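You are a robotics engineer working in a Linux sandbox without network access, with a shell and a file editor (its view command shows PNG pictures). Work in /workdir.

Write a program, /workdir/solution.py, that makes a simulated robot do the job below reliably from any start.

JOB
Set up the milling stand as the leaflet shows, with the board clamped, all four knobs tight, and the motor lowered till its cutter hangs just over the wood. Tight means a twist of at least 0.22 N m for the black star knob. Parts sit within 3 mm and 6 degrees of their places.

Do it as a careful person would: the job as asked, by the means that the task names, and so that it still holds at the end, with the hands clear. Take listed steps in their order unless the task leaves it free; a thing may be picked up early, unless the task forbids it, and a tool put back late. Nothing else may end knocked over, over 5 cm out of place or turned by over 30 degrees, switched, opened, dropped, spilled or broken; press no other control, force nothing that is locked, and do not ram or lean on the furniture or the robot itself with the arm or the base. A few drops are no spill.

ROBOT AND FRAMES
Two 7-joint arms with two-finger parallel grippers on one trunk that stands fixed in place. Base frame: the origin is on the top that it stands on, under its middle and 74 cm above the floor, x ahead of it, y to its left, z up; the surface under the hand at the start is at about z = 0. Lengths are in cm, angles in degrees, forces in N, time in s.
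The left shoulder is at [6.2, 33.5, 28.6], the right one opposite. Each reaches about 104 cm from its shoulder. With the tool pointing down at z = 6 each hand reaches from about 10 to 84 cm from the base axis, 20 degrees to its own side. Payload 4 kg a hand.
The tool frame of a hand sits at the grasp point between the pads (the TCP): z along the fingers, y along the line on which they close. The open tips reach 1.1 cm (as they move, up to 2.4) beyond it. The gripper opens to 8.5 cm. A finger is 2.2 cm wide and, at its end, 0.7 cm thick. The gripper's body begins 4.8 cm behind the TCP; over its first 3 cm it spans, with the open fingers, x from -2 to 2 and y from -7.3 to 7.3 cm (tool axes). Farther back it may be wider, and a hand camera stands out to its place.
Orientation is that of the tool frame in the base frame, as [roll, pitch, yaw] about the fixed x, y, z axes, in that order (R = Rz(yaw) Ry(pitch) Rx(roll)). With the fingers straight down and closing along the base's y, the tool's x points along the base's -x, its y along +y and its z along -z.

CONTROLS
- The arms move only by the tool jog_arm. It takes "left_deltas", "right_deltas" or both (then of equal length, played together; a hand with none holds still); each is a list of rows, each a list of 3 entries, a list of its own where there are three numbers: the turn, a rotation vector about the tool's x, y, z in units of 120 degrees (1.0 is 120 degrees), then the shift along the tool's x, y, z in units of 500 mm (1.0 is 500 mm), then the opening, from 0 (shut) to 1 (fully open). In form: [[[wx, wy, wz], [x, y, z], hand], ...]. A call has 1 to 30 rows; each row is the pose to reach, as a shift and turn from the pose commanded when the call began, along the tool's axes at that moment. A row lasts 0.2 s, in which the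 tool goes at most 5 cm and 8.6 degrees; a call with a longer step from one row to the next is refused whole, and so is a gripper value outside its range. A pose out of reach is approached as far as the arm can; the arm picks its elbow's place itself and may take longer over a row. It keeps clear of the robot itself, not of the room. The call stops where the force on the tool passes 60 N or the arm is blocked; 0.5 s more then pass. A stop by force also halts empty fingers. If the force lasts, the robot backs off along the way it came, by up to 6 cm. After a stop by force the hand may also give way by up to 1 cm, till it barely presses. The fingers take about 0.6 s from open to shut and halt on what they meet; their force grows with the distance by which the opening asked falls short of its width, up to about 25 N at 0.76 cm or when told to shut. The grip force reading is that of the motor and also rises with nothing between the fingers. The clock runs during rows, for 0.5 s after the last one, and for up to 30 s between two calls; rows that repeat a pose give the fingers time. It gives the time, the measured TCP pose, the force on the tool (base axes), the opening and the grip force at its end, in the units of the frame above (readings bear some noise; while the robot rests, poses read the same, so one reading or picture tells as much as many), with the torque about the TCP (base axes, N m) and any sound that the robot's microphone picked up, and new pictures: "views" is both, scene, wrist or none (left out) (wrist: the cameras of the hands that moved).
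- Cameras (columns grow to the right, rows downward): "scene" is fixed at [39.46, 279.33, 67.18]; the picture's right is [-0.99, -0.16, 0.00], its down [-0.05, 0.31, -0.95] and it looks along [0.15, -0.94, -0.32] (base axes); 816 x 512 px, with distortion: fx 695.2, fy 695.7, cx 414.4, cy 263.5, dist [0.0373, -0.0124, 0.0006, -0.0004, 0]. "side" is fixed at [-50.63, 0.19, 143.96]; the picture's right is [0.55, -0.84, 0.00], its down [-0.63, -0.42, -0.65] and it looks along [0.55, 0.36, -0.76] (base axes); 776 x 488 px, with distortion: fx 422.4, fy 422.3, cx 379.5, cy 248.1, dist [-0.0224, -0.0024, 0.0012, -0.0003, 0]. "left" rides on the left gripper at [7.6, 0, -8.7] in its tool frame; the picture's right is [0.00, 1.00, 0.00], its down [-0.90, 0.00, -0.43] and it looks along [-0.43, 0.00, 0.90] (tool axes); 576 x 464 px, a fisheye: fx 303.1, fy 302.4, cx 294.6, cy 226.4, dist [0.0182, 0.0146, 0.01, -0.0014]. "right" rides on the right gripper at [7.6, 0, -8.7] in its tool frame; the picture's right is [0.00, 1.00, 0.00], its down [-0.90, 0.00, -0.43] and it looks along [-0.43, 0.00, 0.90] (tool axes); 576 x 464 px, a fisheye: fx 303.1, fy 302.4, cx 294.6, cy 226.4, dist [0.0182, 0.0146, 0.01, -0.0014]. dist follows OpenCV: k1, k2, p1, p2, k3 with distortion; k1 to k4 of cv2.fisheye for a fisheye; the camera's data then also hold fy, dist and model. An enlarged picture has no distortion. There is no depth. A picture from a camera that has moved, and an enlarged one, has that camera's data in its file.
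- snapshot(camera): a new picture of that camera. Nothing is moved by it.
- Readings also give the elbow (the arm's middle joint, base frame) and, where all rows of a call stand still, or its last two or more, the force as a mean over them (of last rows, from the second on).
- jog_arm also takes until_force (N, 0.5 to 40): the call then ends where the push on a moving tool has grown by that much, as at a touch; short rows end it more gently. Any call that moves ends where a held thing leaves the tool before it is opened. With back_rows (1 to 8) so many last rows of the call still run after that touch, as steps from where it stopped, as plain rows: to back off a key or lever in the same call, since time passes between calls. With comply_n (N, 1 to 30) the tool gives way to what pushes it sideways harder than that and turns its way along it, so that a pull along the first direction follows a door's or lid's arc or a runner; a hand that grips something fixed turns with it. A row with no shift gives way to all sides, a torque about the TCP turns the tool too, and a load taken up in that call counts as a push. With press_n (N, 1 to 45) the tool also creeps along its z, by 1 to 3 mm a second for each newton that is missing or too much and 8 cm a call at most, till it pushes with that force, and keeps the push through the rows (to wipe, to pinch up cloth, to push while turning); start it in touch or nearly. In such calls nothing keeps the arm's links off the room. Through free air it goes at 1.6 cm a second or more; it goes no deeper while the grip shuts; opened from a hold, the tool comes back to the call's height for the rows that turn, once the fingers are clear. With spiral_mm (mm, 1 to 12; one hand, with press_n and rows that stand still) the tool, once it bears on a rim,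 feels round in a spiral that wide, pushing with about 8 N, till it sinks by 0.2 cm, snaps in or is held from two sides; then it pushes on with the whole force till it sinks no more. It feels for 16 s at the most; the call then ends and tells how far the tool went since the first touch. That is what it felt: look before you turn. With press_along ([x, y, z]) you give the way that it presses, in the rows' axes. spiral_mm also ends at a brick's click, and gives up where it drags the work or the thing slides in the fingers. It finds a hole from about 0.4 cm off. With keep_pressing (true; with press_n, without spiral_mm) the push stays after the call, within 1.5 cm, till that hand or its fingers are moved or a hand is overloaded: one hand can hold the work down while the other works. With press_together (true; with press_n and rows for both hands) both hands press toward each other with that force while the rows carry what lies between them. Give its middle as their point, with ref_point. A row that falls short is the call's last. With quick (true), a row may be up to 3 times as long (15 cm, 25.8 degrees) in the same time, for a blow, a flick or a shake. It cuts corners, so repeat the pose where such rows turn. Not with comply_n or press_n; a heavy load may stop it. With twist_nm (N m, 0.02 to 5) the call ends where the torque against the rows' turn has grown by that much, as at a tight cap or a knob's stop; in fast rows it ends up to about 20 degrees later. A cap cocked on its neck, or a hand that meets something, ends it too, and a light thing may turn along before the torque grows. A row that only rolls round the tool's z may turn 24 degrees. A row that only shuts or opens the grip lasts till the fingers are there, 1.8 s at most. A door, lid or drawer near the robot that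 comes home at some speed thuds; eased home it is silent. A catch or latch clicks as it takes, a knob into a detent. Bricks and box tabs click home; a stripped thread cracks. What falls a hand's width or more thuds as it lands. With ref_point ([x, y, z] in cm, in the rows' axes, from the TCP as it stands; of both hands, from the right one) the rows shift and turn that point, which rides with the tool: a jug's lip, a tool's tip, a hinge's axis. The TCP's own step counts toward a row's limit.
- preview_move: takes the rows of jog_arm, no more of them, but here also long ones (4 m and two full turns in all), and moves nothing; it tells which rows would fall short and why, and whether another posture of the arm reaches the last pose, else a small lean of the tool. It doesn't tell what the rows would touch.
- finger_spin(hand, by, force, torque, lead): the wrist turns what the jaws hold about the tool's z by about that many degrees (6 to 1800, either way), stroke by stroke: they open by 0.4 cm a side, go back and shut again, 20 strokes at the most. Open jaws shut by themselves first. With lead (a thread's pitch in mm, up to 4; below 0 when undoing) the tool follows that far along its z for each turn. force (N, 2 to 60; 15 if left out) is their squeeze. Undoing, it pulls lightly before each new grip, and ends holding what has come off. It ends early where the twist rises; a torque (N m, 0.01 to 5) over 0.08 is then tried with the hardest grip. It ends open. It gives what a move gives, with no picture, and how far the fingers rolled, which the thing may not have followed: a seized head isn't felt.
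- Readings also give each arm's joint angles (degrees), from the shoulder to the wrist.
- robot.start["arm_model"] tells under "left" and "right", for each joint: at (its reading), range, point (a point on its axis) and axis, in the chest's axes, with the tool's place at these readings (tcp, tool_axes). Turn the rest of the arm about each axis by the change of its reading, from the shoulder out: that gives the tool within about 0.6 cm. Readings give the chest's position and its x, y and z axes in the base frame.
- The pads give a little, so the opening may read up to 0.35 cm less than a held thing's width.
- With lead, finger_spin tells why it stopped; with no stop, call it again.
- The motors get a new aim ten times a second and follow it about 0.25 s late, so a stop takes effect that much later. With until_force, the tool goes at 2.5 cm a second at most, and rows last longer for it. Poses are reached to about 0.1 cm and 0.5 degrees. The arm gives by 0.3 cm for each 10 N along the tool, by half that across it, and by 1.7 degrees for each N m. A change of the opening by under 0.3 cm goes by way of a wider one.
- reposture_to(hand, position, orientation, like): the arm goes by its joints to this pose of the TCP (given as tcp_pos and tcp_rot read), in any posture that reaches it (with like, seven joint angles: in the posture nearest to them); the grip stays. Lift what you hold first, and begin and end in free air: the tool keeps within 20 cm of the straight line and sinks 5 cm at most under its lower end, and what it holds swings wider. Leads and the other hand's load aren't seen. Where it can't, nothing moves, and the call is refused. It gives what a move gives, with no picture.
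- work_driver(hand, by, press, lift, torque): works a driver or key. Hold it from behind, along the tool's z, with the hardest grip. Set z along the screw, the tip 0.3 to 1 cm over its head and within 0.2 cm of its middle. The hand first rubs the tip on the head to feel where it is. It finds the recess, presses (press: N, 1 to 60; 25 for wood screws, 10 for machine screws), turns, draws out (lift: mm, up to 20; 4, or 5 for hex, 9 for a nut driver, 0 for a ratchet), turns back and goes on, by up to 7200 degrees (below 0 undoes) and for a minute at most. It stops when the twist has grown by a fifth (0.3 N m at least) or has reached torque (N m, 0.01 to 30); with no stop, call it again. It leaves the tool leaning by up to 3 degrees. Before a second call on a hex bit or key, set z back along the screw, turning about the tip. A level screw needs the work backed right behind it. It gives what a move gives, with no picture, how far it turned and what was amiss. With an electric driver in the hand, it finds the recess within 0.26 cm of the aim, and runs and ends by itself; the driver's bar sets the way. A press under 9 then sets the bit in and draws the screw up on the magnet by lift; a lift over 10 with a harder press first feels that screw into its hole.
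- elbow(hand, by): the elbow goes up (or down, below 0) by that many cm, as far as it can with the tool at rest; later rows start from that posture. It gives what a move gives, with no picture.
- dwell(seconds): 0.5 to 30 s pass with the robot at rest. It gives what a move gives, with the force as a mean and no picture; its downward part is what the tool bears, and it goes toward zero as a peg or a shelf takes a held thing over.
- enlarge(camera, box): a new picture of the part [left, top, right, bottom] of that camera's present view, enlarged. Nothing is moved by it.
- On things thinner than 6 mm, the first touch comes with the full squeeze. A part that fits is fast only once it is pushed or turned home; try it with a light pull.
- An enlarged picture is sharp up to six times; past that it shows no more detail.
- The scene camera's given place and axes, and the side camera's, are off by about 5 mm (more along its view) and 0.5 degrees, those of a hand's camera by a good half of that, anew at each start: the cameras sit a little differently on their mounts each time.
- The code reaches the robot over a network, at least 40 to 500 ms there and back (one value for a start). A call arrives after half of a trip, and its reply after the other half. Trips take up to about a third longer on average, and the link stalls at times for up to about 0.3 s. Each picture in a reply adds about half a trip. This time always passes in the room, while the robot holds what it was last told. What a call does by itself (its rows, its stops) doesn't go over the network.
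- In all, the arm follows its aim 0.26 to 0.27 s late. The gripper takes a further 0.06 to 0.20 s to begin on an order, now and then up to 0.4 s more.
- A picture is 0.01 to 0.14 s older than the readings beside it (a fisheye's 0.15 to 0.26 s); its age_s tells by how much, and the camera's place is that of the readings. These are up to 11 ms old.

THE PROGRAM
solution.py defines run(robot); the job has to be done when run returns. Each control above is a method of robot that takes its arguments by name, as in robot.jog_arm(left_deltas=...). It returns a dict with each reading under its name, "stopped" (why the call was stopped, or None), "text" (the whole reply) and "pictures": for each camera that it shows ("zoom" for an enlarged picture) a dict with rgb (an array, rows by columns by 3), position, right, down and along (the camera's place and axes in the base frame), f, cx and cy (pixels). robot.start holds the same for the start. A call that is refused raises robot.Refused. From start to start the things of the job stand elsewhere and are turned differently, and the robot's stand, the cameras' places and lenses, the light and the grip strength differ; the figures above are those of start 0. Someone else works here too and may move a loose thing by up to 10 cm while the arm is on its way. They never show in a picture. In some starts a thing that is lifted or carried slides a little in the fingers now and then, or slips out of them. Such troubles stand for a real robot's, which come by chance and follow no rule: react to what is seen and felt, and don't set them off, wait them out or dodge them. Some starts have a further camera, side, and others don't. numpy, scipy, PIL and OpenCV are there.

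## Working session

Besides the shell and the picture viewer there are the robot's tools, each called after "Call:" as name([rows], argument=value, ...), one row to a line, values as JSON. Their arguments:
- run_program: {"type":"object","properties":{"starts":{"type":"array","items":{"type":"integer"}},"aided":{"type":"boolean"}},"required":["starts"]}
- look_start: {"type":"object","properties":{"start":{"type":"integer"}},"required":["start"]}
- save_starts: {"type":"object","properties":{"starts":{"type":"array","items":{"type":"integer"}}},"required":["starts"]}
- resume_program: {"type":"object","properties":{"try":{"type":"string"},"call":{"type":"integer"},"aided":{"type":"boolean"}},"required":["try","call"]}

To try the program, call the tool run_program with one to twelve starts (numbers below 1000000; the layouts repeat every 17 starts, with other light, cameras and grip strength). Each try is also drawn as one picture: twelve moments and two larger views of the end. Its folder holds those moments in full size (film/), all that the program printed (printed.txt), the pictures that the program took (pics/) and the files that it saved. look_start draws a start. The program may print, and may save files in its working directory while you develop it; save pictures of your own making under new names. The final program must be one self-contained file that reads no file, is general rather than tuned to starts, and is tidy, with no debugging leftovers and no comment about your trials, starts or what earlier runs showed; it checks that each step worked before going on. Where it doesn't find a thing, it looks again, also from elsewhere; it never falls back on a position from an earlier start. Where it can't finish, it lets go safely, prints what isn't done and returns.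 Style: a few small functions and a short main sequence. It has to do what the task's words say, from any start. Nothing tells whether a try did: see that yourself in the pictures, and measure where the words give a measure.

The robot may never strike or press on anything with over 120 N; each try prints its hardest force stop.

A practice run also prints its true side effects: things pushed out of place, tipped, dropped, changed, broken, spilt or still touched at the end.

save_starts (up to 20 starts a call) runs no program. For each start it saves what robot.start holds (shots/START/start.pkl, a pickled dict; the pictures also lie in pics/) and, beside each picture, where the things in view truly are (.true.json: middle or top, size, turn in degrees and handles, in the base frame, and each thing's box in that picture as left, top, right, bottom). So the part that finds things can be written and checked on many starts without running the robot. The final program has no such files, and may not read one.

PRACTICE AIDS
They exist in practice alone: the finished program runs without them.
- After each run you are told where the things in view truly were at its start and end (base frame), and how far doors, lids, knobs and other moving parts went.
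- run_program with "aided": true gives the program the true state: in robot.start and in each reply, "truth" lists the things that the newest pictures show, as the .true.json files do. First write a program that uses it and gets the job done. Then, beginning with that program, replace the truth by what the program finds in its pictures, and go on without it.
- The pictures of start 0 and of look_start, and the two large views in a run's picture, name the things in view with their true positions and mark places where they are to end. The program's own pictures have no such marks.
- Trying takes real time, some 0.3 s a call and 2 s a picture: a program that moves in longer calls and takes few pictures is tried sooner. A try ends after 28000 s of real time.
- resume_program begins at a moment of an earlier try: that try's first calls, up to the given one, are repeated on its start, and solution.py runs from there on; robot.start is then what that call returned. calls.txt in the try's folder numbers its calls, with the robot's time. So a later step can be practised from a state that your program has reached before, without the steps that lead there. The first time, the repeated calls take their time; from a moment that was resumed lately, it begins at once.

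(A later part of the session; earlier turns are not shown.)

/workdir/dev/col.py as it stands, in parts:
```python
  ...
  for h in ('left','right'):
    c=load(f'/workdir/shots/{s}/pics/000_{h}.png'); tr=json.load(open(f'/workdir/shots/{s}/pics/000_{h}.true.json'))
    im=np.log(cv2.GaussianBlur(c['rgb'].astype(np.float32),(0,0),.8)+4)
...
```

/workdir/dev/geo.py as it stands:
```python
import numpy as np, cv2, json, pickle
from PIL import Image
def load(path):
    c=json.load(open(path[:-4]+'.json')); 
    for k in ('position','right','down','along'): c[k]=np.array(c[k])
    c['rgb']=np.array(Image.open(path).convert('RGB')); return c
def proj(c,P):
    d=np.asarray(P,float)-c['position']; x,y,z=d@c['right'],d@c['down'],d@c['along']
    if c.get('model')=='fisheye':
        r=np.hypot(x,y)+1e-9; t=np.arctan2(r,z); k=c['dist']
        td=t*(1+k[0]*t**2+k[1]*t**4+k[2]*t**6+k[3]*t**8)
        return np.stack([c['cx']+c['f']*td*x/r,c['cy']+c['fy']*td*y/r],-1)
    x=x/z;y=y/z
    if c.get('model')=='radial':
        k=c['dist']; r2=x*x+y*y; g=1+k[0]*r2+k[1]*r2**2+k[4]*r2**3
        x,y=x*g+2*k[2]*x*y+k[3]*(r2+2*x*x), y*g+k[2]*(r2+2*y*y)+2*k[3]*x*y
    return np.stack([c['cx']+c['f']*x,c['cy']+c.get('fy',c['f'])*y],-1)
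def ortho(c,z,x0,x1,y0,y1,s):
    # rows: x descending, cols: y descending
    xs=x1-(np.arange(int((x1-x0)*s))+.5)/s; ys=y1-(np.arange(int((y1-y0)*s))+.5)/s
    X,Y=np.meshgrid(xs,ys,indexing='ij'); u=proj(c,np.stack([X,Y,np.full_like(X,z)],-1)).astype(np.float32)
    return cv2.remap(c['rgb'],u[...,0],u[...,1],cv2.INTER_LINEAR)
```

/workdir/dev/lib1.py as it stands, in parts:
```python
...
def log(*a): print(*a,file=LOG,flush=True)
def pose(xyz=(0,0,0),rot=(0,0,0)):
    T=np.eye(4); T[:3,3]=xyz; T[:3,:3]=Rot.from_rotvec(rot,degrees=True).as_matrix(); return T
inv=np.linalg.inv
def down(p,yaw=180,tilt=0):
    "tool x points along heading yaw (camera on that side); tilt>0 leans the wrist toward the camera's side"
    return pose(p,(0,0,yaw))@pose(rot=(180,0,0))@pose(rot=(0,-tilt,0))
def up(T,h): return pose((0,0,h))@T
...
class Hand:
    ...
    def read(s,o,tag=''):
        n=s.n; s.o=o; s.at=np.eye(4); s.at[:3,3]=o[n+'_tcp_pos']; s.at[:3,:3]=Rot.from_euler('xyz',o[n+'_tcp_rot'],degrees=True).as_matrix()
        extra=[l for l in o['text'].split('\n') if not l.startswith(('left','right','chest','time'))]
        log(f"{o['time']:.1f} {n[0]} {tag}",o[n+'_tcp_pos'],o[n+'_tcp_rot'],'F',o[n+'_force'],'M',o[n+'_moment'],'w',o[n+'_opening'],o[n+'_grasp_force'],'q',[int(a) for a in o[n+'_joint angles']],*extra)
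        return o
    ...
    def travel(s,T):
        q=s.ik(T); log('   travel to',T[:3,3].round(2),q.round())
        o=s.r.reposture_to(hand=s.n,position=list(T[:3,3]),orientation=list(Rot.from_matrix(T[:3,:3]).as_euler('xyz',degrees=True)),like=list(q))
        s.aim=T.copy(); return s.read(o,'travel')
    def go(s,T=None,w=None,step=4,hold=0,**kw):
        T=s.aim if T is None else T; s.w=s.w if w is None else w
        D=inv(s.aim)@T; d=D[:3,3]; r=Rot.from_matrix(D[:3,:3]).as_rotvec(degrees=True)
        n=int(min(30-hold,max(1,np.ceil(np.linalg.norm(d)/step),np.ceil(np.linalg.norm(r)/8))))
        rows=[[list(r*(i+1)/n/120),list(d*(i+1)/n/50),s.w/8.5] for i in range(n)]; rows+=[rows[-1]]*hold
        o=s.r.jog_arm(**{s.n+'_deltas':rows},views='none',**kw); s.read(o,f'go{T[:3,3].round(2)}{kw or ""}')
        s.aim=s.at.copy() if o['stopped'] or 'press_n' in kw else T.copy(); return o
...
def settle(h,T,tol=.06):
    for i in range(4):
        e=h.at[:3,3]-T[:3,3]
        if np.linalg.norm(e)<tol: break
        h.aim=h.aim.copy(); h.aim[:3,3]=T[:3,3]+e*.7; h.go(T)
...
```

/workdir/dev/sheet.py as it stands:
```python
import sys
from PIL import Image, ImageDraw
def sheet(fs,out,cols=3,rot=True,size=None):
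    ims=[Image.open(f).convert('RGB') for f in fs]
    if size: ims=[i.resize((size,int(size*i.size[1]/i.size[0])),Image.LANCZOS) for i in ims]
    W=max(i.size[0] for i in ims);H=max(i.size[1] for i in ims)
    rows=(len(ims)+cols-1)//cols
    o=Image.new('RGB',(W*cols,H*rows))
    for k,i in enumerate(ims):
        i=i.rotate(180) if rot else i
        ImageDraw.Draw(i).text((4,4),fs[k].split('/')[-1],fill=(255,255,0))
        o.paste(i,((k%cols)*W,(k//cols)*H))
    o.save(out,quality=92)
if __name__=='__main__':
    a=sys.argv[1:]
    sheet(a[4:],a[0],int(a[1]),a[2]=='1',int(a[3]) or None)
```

```bash
cd /workdir; python3 dev/sheet.py pics/a.jpg 3 0 540 $(ls shots/*/pics/000_side.png | head -6) shots/{1,2,5}/pics/000_scene.png
```

```text
(no output)
```

View /workdir/pics/a.jpg

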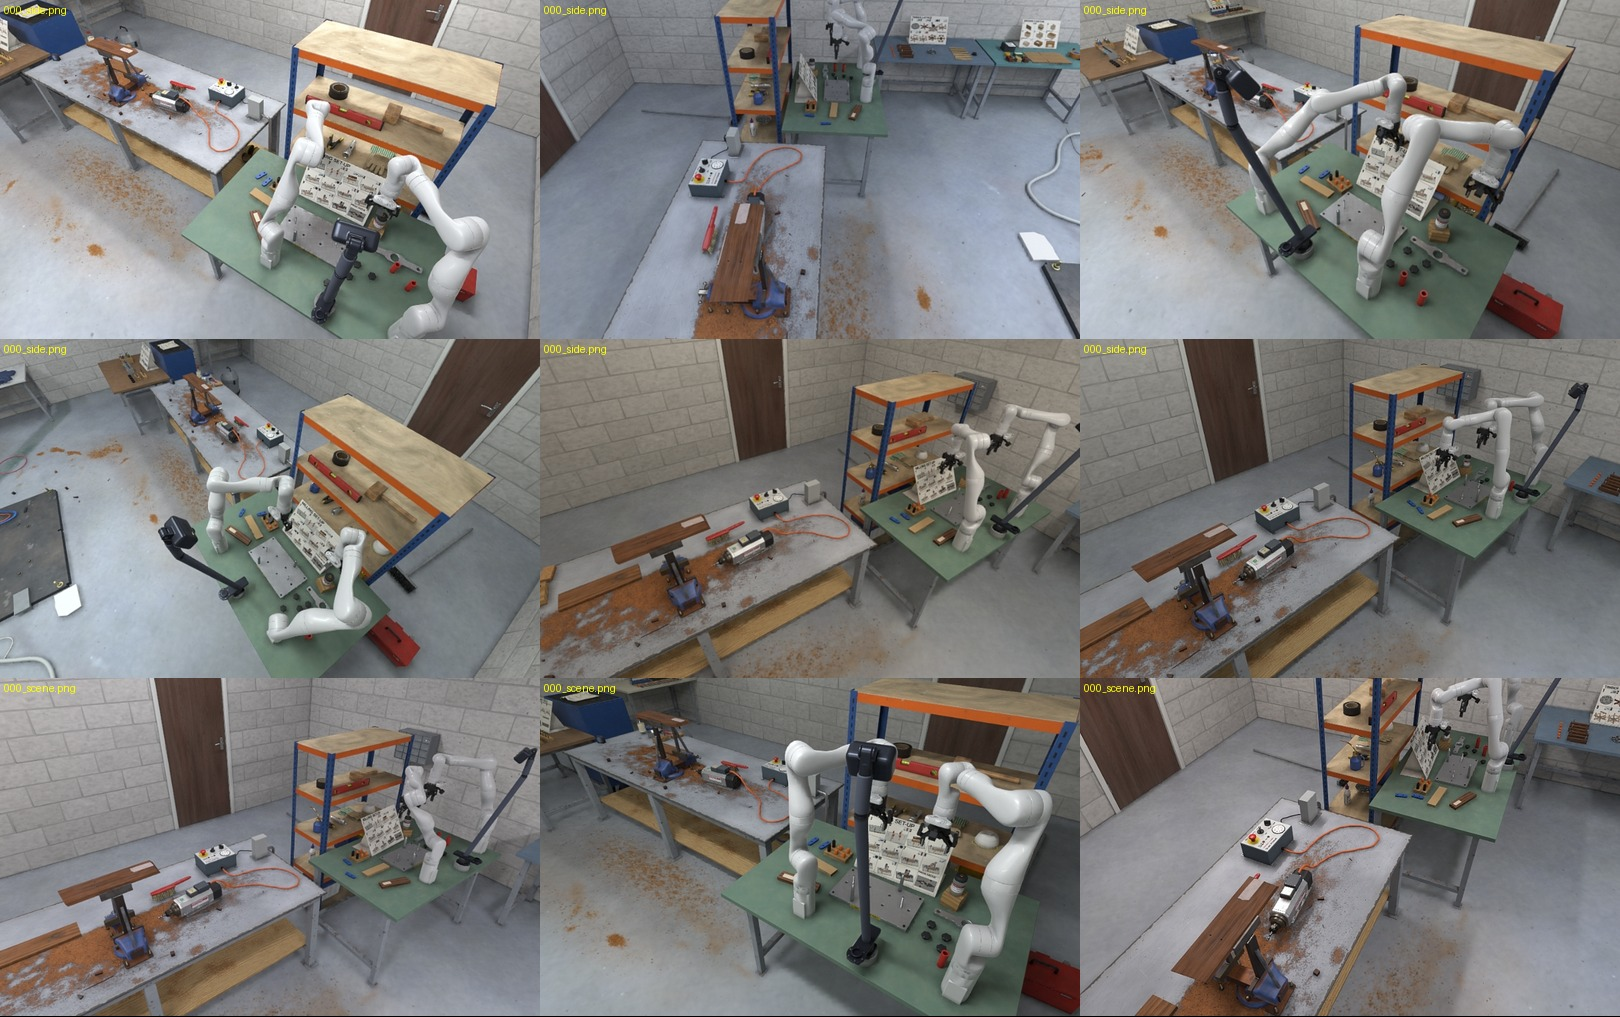

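```bash
cd /workdir/dev; sed -i "s/true.json'))/true.json'))['things']/" col.py; python3 col.py | cut -c1-1500 | awk 'NR<=34{printf "%s | ", $0; if(NR%2==0) print ""; next} {print}'
```

```text
0 left [126. 145. 127.] [-0.14  0.   -0.13] 0.25 | 0 right [101. 119. 106.] [-0.16  0.   -0.11] 0.31 | 
1 left [77. 92. 87.] [-0.18  0.   -0.06] 0.31 | 1 right [66. 80. 75.] [-0.19  0.   -0.08] 0.29 | 
2 left [100. 117. 103.] [-0.15  0.   -0.13] 0.32 | 2 right [83. 94. 82.] [-0.13  0.   -0.13] 0.28 | 
3 left [ 87. 109. 105.] [-0.23  0.   -0.04] 0.28 | 3 right [112. 132. 122.] [-0.16  0.   -0.08] 0.23 | 
4 left [ 96. 113.  98.] [-0.16  0.   -0.15] 0.27 | 4 right [ 98. 114.  97.] [-0.15  0.   -0.16] 0.27 | 
5 left [88. 98. 85.] [-0.11  0.   -0.15] 0.28 | 5 right [77. 89. 79.] [-0.15  0.   -0.12] 0.3 | 
6 left [109. 125. 109.] [-0.13  0.   -0.14] 0.26 | 6 right [ 94. 111.  96.] [-0.16  0.   -0.14] 0.25 | 
7 left [ 90. 106.  95.] [-0.16  0.   -0.1 ] 0.25 | 7 right [ 91. 105.  92.] [-0.14  0.   -0.13] 0.3 | 
8 left [136. 151. 129.] [-0.11  0.   -0.16] 0.25 | 8 right [112. 129. 110.] [-0.14  0.   -0.16] 0.24 | 
9 left [ 92. 106.  88.] [-0.14  0.   -0.18] 0.31 | 9 right [71. 81. 68.] [-0.14  0.   -0.18] 0.3 | 
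10 left [ 91. 101.  86.] [-0.1   0.   -0.16] 0.21 | 10 right [ 89. 110.  99.] [-0.22  0.   -0.11] 0.29 | 
11 left [102. 122. 108.] [-0.18  0.   -0.13] 0.32 | 11 right [84. 98. 84.] [-0.15  0.   -0.15] 0.29 | 
12 left [ 92. 103.  90.] [-0.11  0.   -0.14] 0.27 | 12 right [ 85. 101.  88.] [-0.16  0.   -0.14] 0.3 | 
13 left [ 99. 112.  97.] [-0.13  0.   -0.14] 0.31 | 13 right [ 84. 101.  89.] [-0.18  0.   -0.12] 0.32 | 
14 left [ 92. 101.  81.] [-0.09  0.   -0.22] 0.1 | 14 right [77. 84. 67.] [-0.09  0.   -0.23] 0.15 | 
15 left [ 95. 109.  94.] [-0.14  0.   -0.14] 0.24 | 15 right [82. 99. 87.] [-0.18  0.   -0.13] 0.3 | 
16 left [132. 155. 139.] [-0.16  0.   -0.11] 0.26 | 16 right [70. 87. 78.] [-0.21  0.   -0.1 ] 0.29 | 
table 8197 [[-0.03, -0.01, 0.0, 0.01, 0.03], [-0.02, -0.01, 0.0, 0.01, 0.03], [-0.46, -0.11, 0.01, 0.11, 0.28]]
orange stop peg 86 [[0.72, 0.81, 0.83, 0.89, 0.95], [-0.9, -0.77, -0.65, -0.58, -0.47], [0.34, 0.62, 0.68, 0.76, 0.86]]
pale packing board 53 [[0.32, 0.32, 0.33, 0.33, 0.35], [-0.21, -0.2, -0.19, -0.18, -0.17], [0.51, 0.56, 0.58, 0.62, 0.72]]
black heel post 33 [[0.12, 0.15, 0.2, 0.3, 0.39], [-0.26, -0.07, 0.1, 0.16, 0.19], [-1.28, -1.12, -1.01, -0.86, -0.67]]
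blue strap clamp 31 [[-0.31, -0.26, -0.21, -0.19, -0.13], [0.55, 0.59, 0.62, 0.64, 0.68], [0.33, 0.46, 0.51, 0.54, 0.62]]
plate? 34 [[-0.01, 0.14, 0.14, 0.15, 0.17], [0.01, 0.12, 0.14, 0.15, 0.16], [-1.12, 0.1, 0.44, 0.74, 0.83]]
red depth sleeve 18 [[1.11, 1.28, 1.34, 1.36, 1.48], [-0.08, -0.04, -0.03, -0.01, 0.0], [-0.1, 0.15, 0.22, 0.42, 0.58]]
motor bridge 47 [[0.14, 0.15, 0.15, 0.16, 0.17], [0.12, 0.13, 0.13, 0.14, 0.15], [0.12, 0.26, 0.41, 0.47, 0.7]]
black star knob 17 [[0.14, 0.16, 0.16, 0.17, 0.18], [0.13, 0.14, 0.15, 0.16, 0.17], [-0.84, -0.74, -0.53, -0.41, -0.25]]
dark hardwood board 15 [[0.36, 0.38, 0.39, 0.4, 0.42], [-0.04, -0.02, -0.01, 0.0, 0.01], [0.02, 0.08, 0.17, 0.27, 0.6]]
label 3 [[0.21, 0.21, 0.21, 0.22, 0.22], [0.01, 0.01, 0.01, 0.02, 0.02], [0.85, 0.88, 0.9, 0.91, 0.91]]
milling motor 13 [[0.16, 0.17, 0.2, 0.32, 0.41], [-0.52, -0.14, 0.12, 0.14, 0.16], [-0.8, -0.76, -0.59, -0.51, -0.06]]
{'at': [19.94, 22.09, 40.23, 77.79, -14.11, 85.13, -160.65], 'range': [[-175.0, 175.0], [-126.0, 126.0], [-175.0, 175.0], [2.0, 145.0], [-175.0, 175.0], [-117.0, 117.0], [-175.0, 175.0]], 'point': [[6.0, 33.0, -12.83], [6.18, 33.51, 0.0], [13.84, 31.41, 19.5], [21.47, 28.12, 38.84], [41.26, 34.42, 36.91], [51.22, 37.9, 36.02], [51.23, 37.89, 19.27]], 'axis': [[0.0, 0.0, -1.0], [0.3411, 0.94, 0.0], [0.3536, -0.1283, 0.9266], [-0.3022, 0.9218, 0.2429], [0.94, 0.3305, -0.0847], [-0.3317, 0.9434, 0.0], [0.0002, 0.0, -1.0]], 'slides': [False, False, False, False, False, False, False], 'tcp': [51.23, 37.89, 5.07], 'tool_axes': [[-1.0, -0.0003, -0.0002], [-0.0003, 1.0, 0.0], [0.0002, 0.0, -1.0]]}
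```

```bash
cd /workdir; cp dev/lib1.py solution.py; cat >> solution.py <<'EOF'
def near(o,name,p):
    c=[t for t in o.get('truth',[]) if t['name']==name]
    return min(c,key=lambda t:np.linalg.norm(np.array(t['centre'])-p)) if c else None
def run(robot):
    t0=time.time()
    L=Hand(robot,'left'); R=Hand(robot,'right')
    tr=robot.start['truth']
    L.travel(down([35,55,30],180)); R.travel(down([35,-45,30],180))
    for h,name,gz,w,dy in 2*((L,'blue strap clamp',2.6,3.8,0),(L,'pale packing board',2.4,7.5,0),(R,'red depth sleeve',7.5,4.2,0),(R,'black star knob',3.2,5,0),(L,'black heel post',6.6,3.2,0),(R,'milling motor',15.8,7,0)):
        c=[t for t in tr if t['name']==name and 26<np.linalg.norm(np.array(t['centre'][:2])-h.S[:2])<66]
        if not c: continue
        t=c[0]
        o=robot.snapshot(camera='scene'); t=near(o,name,np.array(t['centre'])) or t
        if t['tilt']>5: continue
        az=np.degrees(np.arctan2(*(np.array(t['centre'][:2])-h.S[:2])[::-1]))
        yaw=t['yaw']; yaw=min((yaw+180*k for k in range(-2,3)),key=lambda y:abs(y-az))
        G=down([*t['centre'][:2],gz],yaw)
        try:
            h.travel(up(G,18)); h.go(up(G,1.5),w=w); o=h.go(G,until_force=6)
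            if o['stopped']: log('## blocked',name); h.go(up(G,18)); continue
            settle(h,G,.1); h.go(w=0); h.go(hold=1)
            def see(tag):
                z=h.r.enlarge(camera=h.n,box=[145,160,445,460]); o=z if 'truth' in z else robot.snapshot(camera=h.n); u=near(o,name,h.at[:3,3])
                if u: log('##',name,tag,f"{h.o['time']:.0f}",(inv(h.at)@[*u['centre'],1])[:3].round(1),'yaw',round((u['yaw']-np.degrees(np.arctan2(h.at[1,0],h.at[0,0]))+90)%180-90),'tilt',u['tilt'],'w',h.o[h.n+'_opening'],'z',u['centre'][2])
                else: log('##',name,tag,'unseen')
                return h.o[h.n+'_opening']>.5
            log('##',name,'nominal',(inv(h.at)@[*t['centre'],1])[:3].round(1),h.o[h.n+'_opening'])
            h.go(up(G,10),step=2.5)
            if h.o[h.n+'_opening']>.5: h.travel(pose([-10,-6*h.sg,12])@G)
            if h.o[h.n+'_opening']>.5: h.travel(pose([-5,8*h.sg,14])@G)
            if h.o[h.n+'_opening']>.5: h.travel(up(G,10))
            if see('back'):
                h.go(up(G,2)); settle(h,up(G,1.7)); h.go(up(G,-.2),until_force=6)
            h.go(w=w); h.go(up(G,18))
        except robot.Refused as e: log('## refused',e)
    # stepwise descent: how far the tool strays sideways
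    for h,P in ((L,[30,15,0]),(L,[35,-10,0])):
        if P[1]<0: R.travel(down([20,-65,35],-70))
        for mode in (0,1):
            H=down(np.array(P)+[0,0,16],100); h.travel(up(H,8)); h.go(up(H,2))
            for z in (1.5,1,.5,0,-.5,-1):
                if mode: h.aim=h.at.copy()
                h.go(up(H,z)); log('## step',mode,(h.at[:3,3]-up(H,z)[:3,3]).round(2))
            if mode: h.aim=h.at.copy()
            h.go(up(H,-2.5),until_force=8); log('## step last',mode,(h.at[:3,3]-up(H,-2.5)[:3,3]).round(2))
            h.read(robot.dwell(seconds=2)); log('## step dwell',mode,(h.at[:3,3]-up(H,-2.5)[:3,3]).round(2))
    for b in ([0,0,576,464],[56,0,520,464],[0,0,576,300]):
        z=robot.enlarge(camera='left',box=b)['pictures']['zoom']; log('## zoom',b,z['rgb'].shape,{k:v for k,v in z.items() if k!='rgb'})
EOF
```

```text
(no output)
```

Call:
run_program(starts=[0,51,68,102], aided=true)

```text
start 0: the program ran to its end; ended at 336 s after 244 calls; force stops 0; side effects: none; picture: runs/011_start0/film.png
truly, at the start (base frame, cm): orange stop peg middle [45.2, 46.3, 3.1], turned -95.0 degrees; orange stop peg middle [49.8, 45.9, 3.1], turned -95.0 degrees; orange stop peg middle [45.6, 50.9, 3.1], turned -95.0 degrees; orange stop peg middle [50.2, 50.4, 3.1], turned -95.0 degrees; pale packing board middle [35.8, 54.4, 0.9], turned -96.0 degrees; dark hardwood board middle [18.7, 47.8, 1.0], turned -129.0 degrees; black heel post middle [46.0, 55.4, 4.1], turned -95.0 degrees; blue strap clamp middle [48.2, 62.0, 0.6], turned -8.0 degrees; red depth sleeve middle [33.8, -21.8, 3.9], turned -107.0 degrees; black heel post middle [50.6, 55.0, 4.1], turned -95.0 degrees; blue strap clamp middle [50.6, 68.0, 0.6], turned -20.0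 degrees; red depth sleeve middle [28.9, -30.8, 3.9], turned -95.0 degrees; motor bridge middle [40.6, -20.5, 0.8], turned -89.0 degrees; milling motor middle [49.9, -6.5, 9.4], turned -90.0 degrees; black star knob middle [9.9, 3.1, 1.2], turned 90.0 degrees; black star knob middle [18.7, -4.5, 1.2], turned 121.0 degrees
truly, at the end (base frame, cm): orange stop peg middle [48.7, 54.7, 3.3], turned 1.0 degrees; orange stop peg middle [50.6, 50.2, 3.1], turned -84.0 degrees; orange stop peg middle [46.2, 55.0, 3.1], turned -103.0 degrees; orange stop peg middle [50.9, 54.8, 3.1], turned -59.0 degrees; pale packing board middle [35.9, 54.3, 0.9], turned -96.0 degrees; dark hardwood board middle [18.7, 47.8, 1.0], turned -129.0 degrees; black heel post middle [47.2, 59.6, 4.6], turned -38.0 degrees; blue strap clamp middle [48.1, 63.7, 0.6], turned 6.0 degrees; red depth sleeve middle [33.5, -21.8, 3.9], turned -107.0 degrees; black heel post middle [51.1, 59.3, 4.1], turned -61.0 degrees; blue strap clamp middle [50.6, 68.0, 0.6], turned -20.0 degrees; red depth sleeve middle [28.9, -30.8, 3.9], turned -95.0 degrees; motor bridge middle [40.6, -20.5, 0.8], turned -89.0 degrees; milling motor middle [49.9, -6.7, 9.4], turned -90.0 degrees; black star knob middle [9.9, 3.2, 1.2], turned 91.0 degrees; black star knob middle [18.7, -4.5, 1.2], turned 121.0 degrees

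start 51: the program ran to its end; ended at 399 s after 270 calls; force stops 0; side effects: none; picture: runs/011_start51/film.png
truly, at the start (base frame, cm): orange stop peg middle [45.2, 46.3, 3.1], turned -95.0 degrees; orange stop peg middle [49.8, 45.9, 3.1], turned -95.0 degrees; orange stop peg middle [45.6, 50.9, 3.1], turned -95.0 degrees; orange stop peg middle [50.2, 50.4, 3.1], turned -95.0 degrees; pale packing board middle [35.8, 54.4, 0.9], turned -96.0 degrees; dark hardwood board middle [18.7, 47.8, 1.0], turned -129.0 degrees; black heel post middle [46.0, 55.4, 4.1], turned -95.0 degrees; blue strap clamp middle [48.2, 62.0, 0.6], turned -8.0 degrees; red depth sleeve middle [33.8, -21.8, 3.9], turned -107.0 degrees; black heel post middle [50.6, 55.0, 4.1], turned -95.0 degrees; blue strap clamp middle [50.6, 68.0, 0.6], turned -20.0 degrees; red depth sleeve middle [28.9, -30.8, 3.9], turned -95.0 degrees; motor bridge middle [40.6, -20.5, 0.8], turned -89.0 degrees; milling motor middle [49.9, -6.5, 9.4], turned -90.0 degrees; black star knob middle [9.9, 3.1, 1.2], turned 90.0 degrees; black star knob middle [18.7, -4.5, 1.2], turned 121.0 degrees
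truly, at the end (base frame, cm): orange stop peg middle [45.2, 46.3, 3.1], turned -95.0 degrees; orange stop peg middle [49.7, 45.9, 3.1], turned -95.0 degrees; orange stop peg middle [45.6, 50.9, 3.1], turned -95.0 degrees; orange stop peg middle [50.2, 50.5, 3.1], turned -95.0 degrees; pale packing board middle [35.8, 54.5, 0.9], turned -96.0 degrees; dark hardwood board middle [18.7, 47.8, 1.0], turned -129.0 degrees; black heel post middle [46.1, 55.6, 4.1], turned -95.0 degrees; blue strap clamp middle [55.8, 59.5, 0.6], turned -9.0 degrees; red depth sleeve middle [33.8, -21.8, 3.9], turned -107.0 degrees; black heel post middle [50.6, 55.1, 4.1], turned -95.0 degrees; blue strap clamp middle [50.6, 68.1, 0.6], turned -20.0 degrees; red depth sleeve middle [28.9, -30.8, 3.9], turned -95.0 degrees; motor bridge middle [40.6, -20.5, 0.8], turned -89.0 degrees; milling motor middle [49.8, -6.4, 9.4], turned -90.0 degrees; black star knob middle [9.9, 3.2, 1.2], turned 90.0 degrees; black star knob middle [18.7, -4.5, 1.2], turned 121.0 degrees

start 68: the program ran to its end; ended at 409 s after 276 calls; force stops 0; side effects: none; picture: runs/011_start68/film.png
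truly, at the start (base frame, cm): orange stop peg middle [45.2, 46.3, 3.1], turned -95.0 degrees; orange stop peg middle [49.8, 45.9, 3.1], turned -95.0 degrees; orange stop peg middle [45.6, 50.9, 3.1], turned -95.0 degrees; orange stop peg middle [50.2, 50.4, 3.1], turned -95.0 degrees; pale packing board middle [35.8, 54.4, 0.9], turned -96.0 degrees; dark hardwood board middle [18.7, 47.8, 1.0], turned -129.0 degrees; black heel post middle [46.0, 55.4, 4.1], turned -95.0 degrees; blue strap clamp middle [48.2, 62.0, 0.6], turned -8.0 degrees; red depth sleeve middle [33.8, -21.8, 3.9], turned -107.0 degrees; black heel post middle [50.6, 55.0, 4.1], turned -95.0 degrees; blue strap clamp middle [50.6, 68.0, 0.6], turned -20.0 degrees; red depth sleeve middle [28.9, -30.8, 3.9], turned -95.0 degrees; motor bridge middle [40.6, -20.5, 0.8], turned -89.0 degrees; milling motor middle [49.9, -6.5, 9.4], turned -90.0 degrees; black star knob middle [9.9, 3.1, 1.2], turned 90.0 degrees; black star knob middle [18.7, -4.5, 1.2], turned 121.0 degrees
truly, at the end (base frame, cm): orange stop peg middle [45.2, 46.3, 3.1], turned -95.0 degrees; orange stop peg middle [49.8, 45.9, 3.1], turned -95.0 degrees; orange stop peg middle [45.6, 50.8, 3.1], turned -95.0 degrees; orange stop peg middle [50.2, 50.4, 3.1], turned -95.0 degrees; pale packing board middle [35.8, 54.4, 0.9], turned -96.0 degrees; dark hardwood board middle [18.7, 47.8, 1.0], turned -129.0 degrees; black heel post middle [46.0, 55.5, 4.1], turned -95.0 degrees; blue strap clamp middle [48.0, 62.1, 0.6], turned -8.0 degrees; red depth sleeve middle [33.9, -21.8, 3.9], turned -107.0 degrees; black heel post middle [50.6, 55.0, 4.1], turned -95.0 degrees; blue strap clamp middle [50.6, 68.0, 0.6], turned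 -20.0 degrees; red depth sleeve middle [28.9, -30.8, 3.9], turned -95.0 degrees; motor bridge middle [40.6, -20.5, 0.8], turned -89.0 degrees; milling motor middle [50.0, -6.5, 9.4], turned -90.0 degrees; black star knob middle [10.0, 3.1, 1.2], turned 90.0 degrees; black star knob middle [18.7, -4.5, 1.2], turned 121.0 degrees

start 102: the program ran to its end; ended at 383 s after 244 calls; force stops 0; side effects: none; picture: runs/011_start102/film.png
truly, at the start (base frame, cm): orange stop peg middle [45.2, 46.3, 3.1], turned -95.0 degrees; orange stop peg middle [49.8, 45.9, 3.1], turned -95.0 degrees; orange stop peg middle [45.6, 50.9, 3.1], turned -95.0 degrees; orange stop peg middle [50.2, 50.4, 3.1], turned -95.0 degrees; pale packing board middle [35.8, 54.4, 0.9], turned -96.0 degrees; dark hardwood board middle [18.7, 47.8, 1.0], turned -129.0 degrees; black heel post middle [46.0, 55.4, 4.1], turned -95.0 degrees; blue strap clamp middle [48.2, 62.0, 0.6], turned -8.0 degrees; red depth sleeve middle [33.8, -21.8, 3.9], turned -107.0 degrees; black heel post middle [50.6, 55.0, 4.1], turned -95.0 degrees; blue strap clamp middle [50.6, 68.0, 0.6], turned -20.0 degrees; red depth sleeve middle [28.9, -30.8, 3.9], turned -95.0 degrees; motor bridge middle [40.6, -20.5, 0.8], turned -89.0 degrees; milling motor middle [49.9, -6.5, 9.4], turned -90.0 degrees; black star knob middle [9.9, 3.1, 1.2], turned 90.0 degrees; black star knob middle [18.7, -4.5, 1.2], turned 121.0 degrees
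truly, at the end (base frame, cm): orange stop peg middle [45.2, 46.2, 3.1], turned -95.0 degrees; orange stop peg middle [49.8, 45.8, 3.1], turned -95.0 degrees; orange stop peg middle [45.6, 50.8, 3.1], turned -95.0 degrees; orange stop peg middle [50.2, 50.3, 3.1], turned -96.0 degrees; pale packing board middle [35.9, 54.4, 0.9], turned -96.0 degrees; dark hardwood board middle [18.7, 47.8, 1.0], turned -129.0 degrees; black heel post middle [49.1, 53.2, 3.4], turned -124.0 degrees; blue strap clamp middle [48.2, 62.0, 0.6], turned -8.0 degrees; red depth sleeve middle [34.0, -21.8, 3.9], turned -100.0 degrees; black heel post middle [50.6, 55.0, 4.1], turned -95.0 degrees; blue strap clamp middle [50.6, 68.0, 0.6], turned -20.0 degrees; red depth sleeve middle [28.9, -30.8, 3.9], turned -95.0 degrees; motor bridge middle [40.6, -20.5, 0.8], turned -89.0 degrees; milling motor middle [50.0, -6.6, 9.4], turned -90.0 degrees; black star knob middle [9.9, 3.2, 1.2], turned 90.0 degrees; black star knob middle [18.7, -4.5, 1.2], turned 121.0 degrees
```

```bash
cd /workdir; for d in $(ls -d runs/011*); do echo $d; grep -h "^## [^sz]\|left the" $d/log.txt | sed 's/F \[.*stopped/stopped/; s/## [a-z]* [a-z]* //' | cut -c1-110 | awk '/nominal/{printf "%s  ",$0;next}{print}'; done; grep -h "## step" runs/011_start102/log.txt | cut -c9- | paste -sd' ' | fold -w 220;  grep -h "## step" runs/011_start51/log.txt | cut -c9- | paste -sd' ' | fold -w 220; grep -h -A1 "## zoom" runs/011_start102/log.txt
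```

```text
runs/011_start0
clamp nominal [-0.  0.  2.] 2.62  clamp back 41 [-0.1  0.1  1.9] yaw 0 tilt 0 w 2.62 z 10.6
board nominal [-0.1 -0.1  1.5] 5.5  board back 69 [-0.   0.   1.7] yaw 0 tilt 0 w 5.5 z 10.7
sleeve nominal [-0.1 -0.   3.6] 2.8  sleeve back 102 [-0.1 -0.   3.6] yaw 0 tilt 0 w 2.8 z 13.8
knob nominal [-0. -0.  2.] 3.47  knob back 126 [-0.1 -0.   1.9] yaw 0 tilt 0 w 3.47 z 11.2
post nominal [-0.1 -0.1  2.5] 1.98  143.5 l go[46.  55.4 16.6] [45.67, 55.57, 16.74] [-179.8, 0.0, 85.0] stopped in row 5 (left hand): the held th
post back 144 [ 0.2 -1.3 12.5] yaw -7 tilt 4 w 0.0 z 4.2
nominal [-0.1  0.   6.4] 5.21  back 161 [-0.1 -0.   6.4] yaw 0 tilt 0 w 5.21 z 19.3
strap clamp
board nominal [-0.1 -0.   1.6] 5.51  board back 196 [-0.1  0.1  1.6] yaw 0 tilt 0 w 5.51 z 10.8
sleeve nominal [-0.1 -0.   3.6] 2.8  sleeve back 221 [-0.   0.1  3.6] yaw 0 tilt 0 w 2.8 z 13.9
knob nominal [-0. -0.  2.] 3.44  knob back 245 [0.1 0.  1.9] yaw 0 tilt 1 w 3.44 z 11.2
nominal [-0.  -0.1  6.4] 5.2  back 272 [0.1 0.  6.5] yaw 0 tilt 0 w 5.2 z 19.3
runs/011_start102
clamp nominal [ 0. -0.  2.] 2.6  clamp back 44 [-0. -0.  2.] yaw 0 tilt 0 w 2.6 z 10.6
board nominal [-0.  -0.   1.5] 5.51  board back 75 [0.  0.1 2.1] yaw 0 tilt 0 w 5.47 z 10.3
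sleeve nominal [0.1 0.  3.5] 2.8  sleeve back 109 [ 0.1 -0.   3.5] yaw 7 tilt 0 w 2.76 z 13.9
knob nominal [ 0.1 -0.   2.1] 3.42  knob back 136 [ 0.1 -0.   2. ] yaw 0 tilt 0 w 3.42 z 11.2
post nominal [-0.1 -0.   2.5] 2.01  155.7 l go[46.  55.4 16.6] [45.98, 55.38, 16.76] [-179.9, -0.2, 85.0] stopped in row 5 (left hand): the held t
post back 156 [-0.   4.7 12.7] yaw 0 tilt 0 w 0.0 z 4.1
nominal [-0.   0.   6.5] 5.19  back 176 [-0.1 -0.   6.5] yaw 0 tilt 0 w 5.19 z 19.3
clamp nominal [0. 0. 2.] 2.61  clamp back 205 [-0.   0.   2.4] yaw 0 tilt 1 w 2.61 z 10.2
board nominal [-0.   0.   1.6] 5.51  board back 233 [ 0.  -0.   1.6] yaw 0 tilt 0 w 5.51 z 10.8
sleeve nominal [0.  0.1 3.6] 2.76  sleeve back 259 [-0.   0.   3.6] yaw 0 tilt 0 w 2.76 z 13.9
knob nominal [0. 0. 2.] 3.49  knob back 285 [-0.  -0.1  2. ] yaw 0 tilt 0 w 3.49 z 11.2
nominal [-0.1  0.   6.5] 5.18  back 311 [-0.  -0.1  6.4] yaw 0 tilt 0 w 5.18 z 19.3
runs/011_start51
clamp nominal [ 0. -0.  2.] 0.0  clamp back 37 [ 1.5 -6.3 12.1] yaw -12 tilt 0 w 0.0 z 0.6
board nominal [-0.  -0.   1.5] 5.53  board back 59 [0.  0.  1.5] yaw 0 tilt 0 w 5.53 z 10.9
sleeve nominal [-0.1 -0.1  3.6] 2.8  sleeve back 91 [-0.1  0.   3.5] yaw 0 tilt 0 w 2.8 z 14.0
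knob nominal [-0.  0.  2.] 3.43  knob back 117 [-0.  -0.   1.9] yaw 0 tilt 1 w 3.43 z 11.3
post nominal [0.  0.  2.6] 1.98  post back 141 [0.  0.  2.5] yaw 0 tilt 0 w 1.98 z 14.0
nominal [0.1 0.  6.4] 5.2  back 167 [-0.  -0.   6.4] yaw 0 tilt 0 w 5.2 z 19.3
clamp nominal [-0. -0.  2.] 2.59  clamp back 197 [-0.   0.1  2. ] yaw 0 tilt 0 w 2.59 z 10.6
board nominal [ 0.  -0.   1.5] 5.54  board back 228 [ 0.  -0.1  1.6] yaw 0 tilt 0 w 5.54 z 10.8
sleeve nominal [-0.   0.   3.6] 2.79  sleeve back 255 [-0.  -0.   3.6] yaw 0 tilt 0 w 2.79 z 13.9
knob nominal [-0.  0.  2.] 3.48  knob back 282 [-0. -0.  2.] yaw 0 tilt 1 w 3.48 z 11.2
post nominal [ 0.1 -0.   2.5] 2.0  post back 305 [ 0.  -0.1  2.5] yaw 0 tilt 0 w 2.0 z 14.1
nominal [ 0.  -0.   6.4] 5.15  back 331 [-0.  0.  7.] yaw 0 tilt 0 w 5.15 z 18.8
runs/011_start68
clamp nominal [-0.   0.1  2. ] 2.62  clamp back 54 [-0.2 -0.   2.1] yaw 0 tilt 0 w 2.62 z 10.5
board nominal [-0.1 -0.1  1.5] 5.53  board back 81 [-0.   0.   1.5] yaw 0 tilt 0 w 5.53 z 10.9
sleeve nominal [0.  0.  3.6] 2.8  sleeve back 115 [-0.   0.   3.6] yaw 0 tilt 0 w 2.8 z 13.9
knob nominal [-0.  0.  2.] 3.46  knob back 139 [-0.  -0.1  2. ] yaw 0 tilt 1 w 3.46 z 11.2
post nominal [-0.  -0.1  2.5] 2.03  post back 162 [0.  0.  2.5] yaw 0 tilt 0 w 2.03 z 14.1
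nominal [0.  0.  6.5] 5.18  back 188 [-0.  -0.   6.4] yaw 0 tilt 0 w 5.18 z 19.3
clamp nominal [ 0. -0.  2.] 2.59  clamp back 218 [ 0. -0.  2.] yaw 0 tilt 0 w 2.59 z 10.6
board nominal [-0.1  0.   1.5] 5.52  board back 243 [-0.   0.   1.5] yaw 0 tilt 0 w 5.52 z 10.9
sleeve nominal [-0.  -0.   3.6] 2.83  sleeve back 268 [-0.2 -0.   3.6] yaw 0 tilt 0 w 2.83 z 13.9
knob nominal [-0.   0.1  2. ] 3.45  knob back 293 [-0. -0.  2.] yaw 0 tilt 1 w 3.45 z 11.2
post nominal [ 0.  -0.1  2.6] 1.97  post back 316 [ 0.1 -0.   2.6] yaw 0 tilt 0 w 1.97 z 14.0
nominal [0.  0.  6.4] 5.2  back 342 [0.  0.  6.4] yaw 0 tilt 0 w 5.2 z 19.3
0 [ 0.02  0.04 -0.1 ] 0 [ 0.01  0.07 -0.06] 0 [ 0.04  0.03 -0.06] 0 [-0.07  0.06 -0.06] 0 [-0.06  0.02 -0.02] 0 [-0.01  0.01 -0.05] last 0 [ 0.    0.06 -0.02] dwell 0 [0.01 0.05 0.01] 1 [ 0.06 -0.11  0.13] 1 [-0.02  0.01
 -0.1 ] 1 [-0.02 -0.01  0.11] 1 [0.03 0.   0.04] 1 [-0.04 -0.05  0.  ] 1 [ 0.09 -0.04 -0.02] last 1 [-0.04  0.11 -0.04] dwell 1 [-0.02  0.1  -0.01] 0 [-0.01 -0.06 -0.02] 0 [-0.05 -0.02 -0.08] 0 [-0.04  0.01 -0.09] 0 [-0.
02 -0.06 -0.04] 0 [-0.01 -0.07 -0.03] 0 [0.03 0.06 0.03] last 0 [ 0.04  0.03 -0.04] dwell 0 [0.05 0.02 0.  ] 1 [-0.1  -0.07  0.  ] 1 [ 0.03 -0.04  0.07] 1 [-0.11  0.08 -0.08] 1 [ 0.1  -0.13  0.1 ] 1 [ 0.04  0.02 -0.07] 1
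 [-0.01  0.05  0.02] last 1 [-0.02  0.02 -0.06] dwell 1 [-0.01  0.01 -0.02]
0 [ 0.03  0.11 -0.06] 0 [-0.06  0.02  0.03] 0 [-0.02  0.01  0.01] 0 [-0.02  0.01  0.  ] 0 [-0.06  0.04 -0.06] 0 [-0.01  0.04  0.04] last 0 [-0.1   0.1   0.05] dwell 0 [-0.08  0.1   0.04] 1 [ 0.06 -0.05 -0.06] 1 [ 0.03  0
.04 -0.01] 1 [-0.08 -0.02  0.  ] 1 [0.12 0.   0.01] 1 [-0.08  0.05  0.03] 1 [ 0.04 -0.05  0.03] last 1 [ 0.    0.01 -0.06] dwell 1 [ 0.01  0.01 -0.03] 0 [ 0.11  0.04 -0.02] 0 [ 0.04 -0.07  0.05] 0 [0.03 0.06 0.02] 0 [ 0.
04  0.04 -0.05] 0 [ 0.03  0.07 -0.07] 0 [ 0.03  0.11 -0.05] last 0 [-0.13  0.09 -0.12] dwell 0 [-0.12  0.1  -0.08] 1 [0.01 0.   0.13] 1 [ 0.04  0.05 -0.03] 1 [-0.09  0.   -0.05] 1 [ 0.11 -0.03  0.05] 1 [-0.02 -0.06  0.  
] 1 [ 0.03 -0.03  0.  ] last 1 [-0.05  0.05 -0.03] dwell 1 [-0.05  0.06  0.  ]
## zoom [0, 0, 576, 464] (576, 576, 3) {'position': array([33.65, -2.43, 22.16]), 'right': array([ 0.9847,  0.1745, -0.0029]), 'down': array([ 0.1587, -0.8883,  0.431 ]), 'along': array([ 0.0726, -0.4248, -0.9023]), 'f': 134.3, 'cx': 287.8, 'cy': 287.8, 'age_s': 0.178}
## zoom [56, 0, 520, 464] (576, 576, 3) {'position': array([33.65, -2.42, 22.16]), 'right': array([ 0.9847,  0.1745, -0.0029]), 'down': array([ 0.1587, -0.8883,  0.431 ]), 'along': array([ 0.0726, -0.4248, -0.9023]), 'f': 237.7, 'cx': 300.2, 'cy': 277.2, 'age_s': 0.174}
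## zoom [0, 0, 576, 300] (576, 576, 3) {'position': array([33.65, -2.42, 22.16]), 'right': array([ 0.9847,  0.1745, -0.0029]), 'down': array([ 0.1587, -0.8883,  0.431 ]), 'along': array([ 0.0726, -0.4247, -0.9023]), 'f': 134.3, 'cx': 287.8, 'cy': 287.8, 'age_s': 0.184}
```

```bash
cd /workdir; python3 dev/sheet.py pics/a.jpg 3 1 530 runs/009_start0/{motorside,knobon}.png runs/006_start0/{gr0,gr1,back,back2}.png
```

```text
(no output)
```

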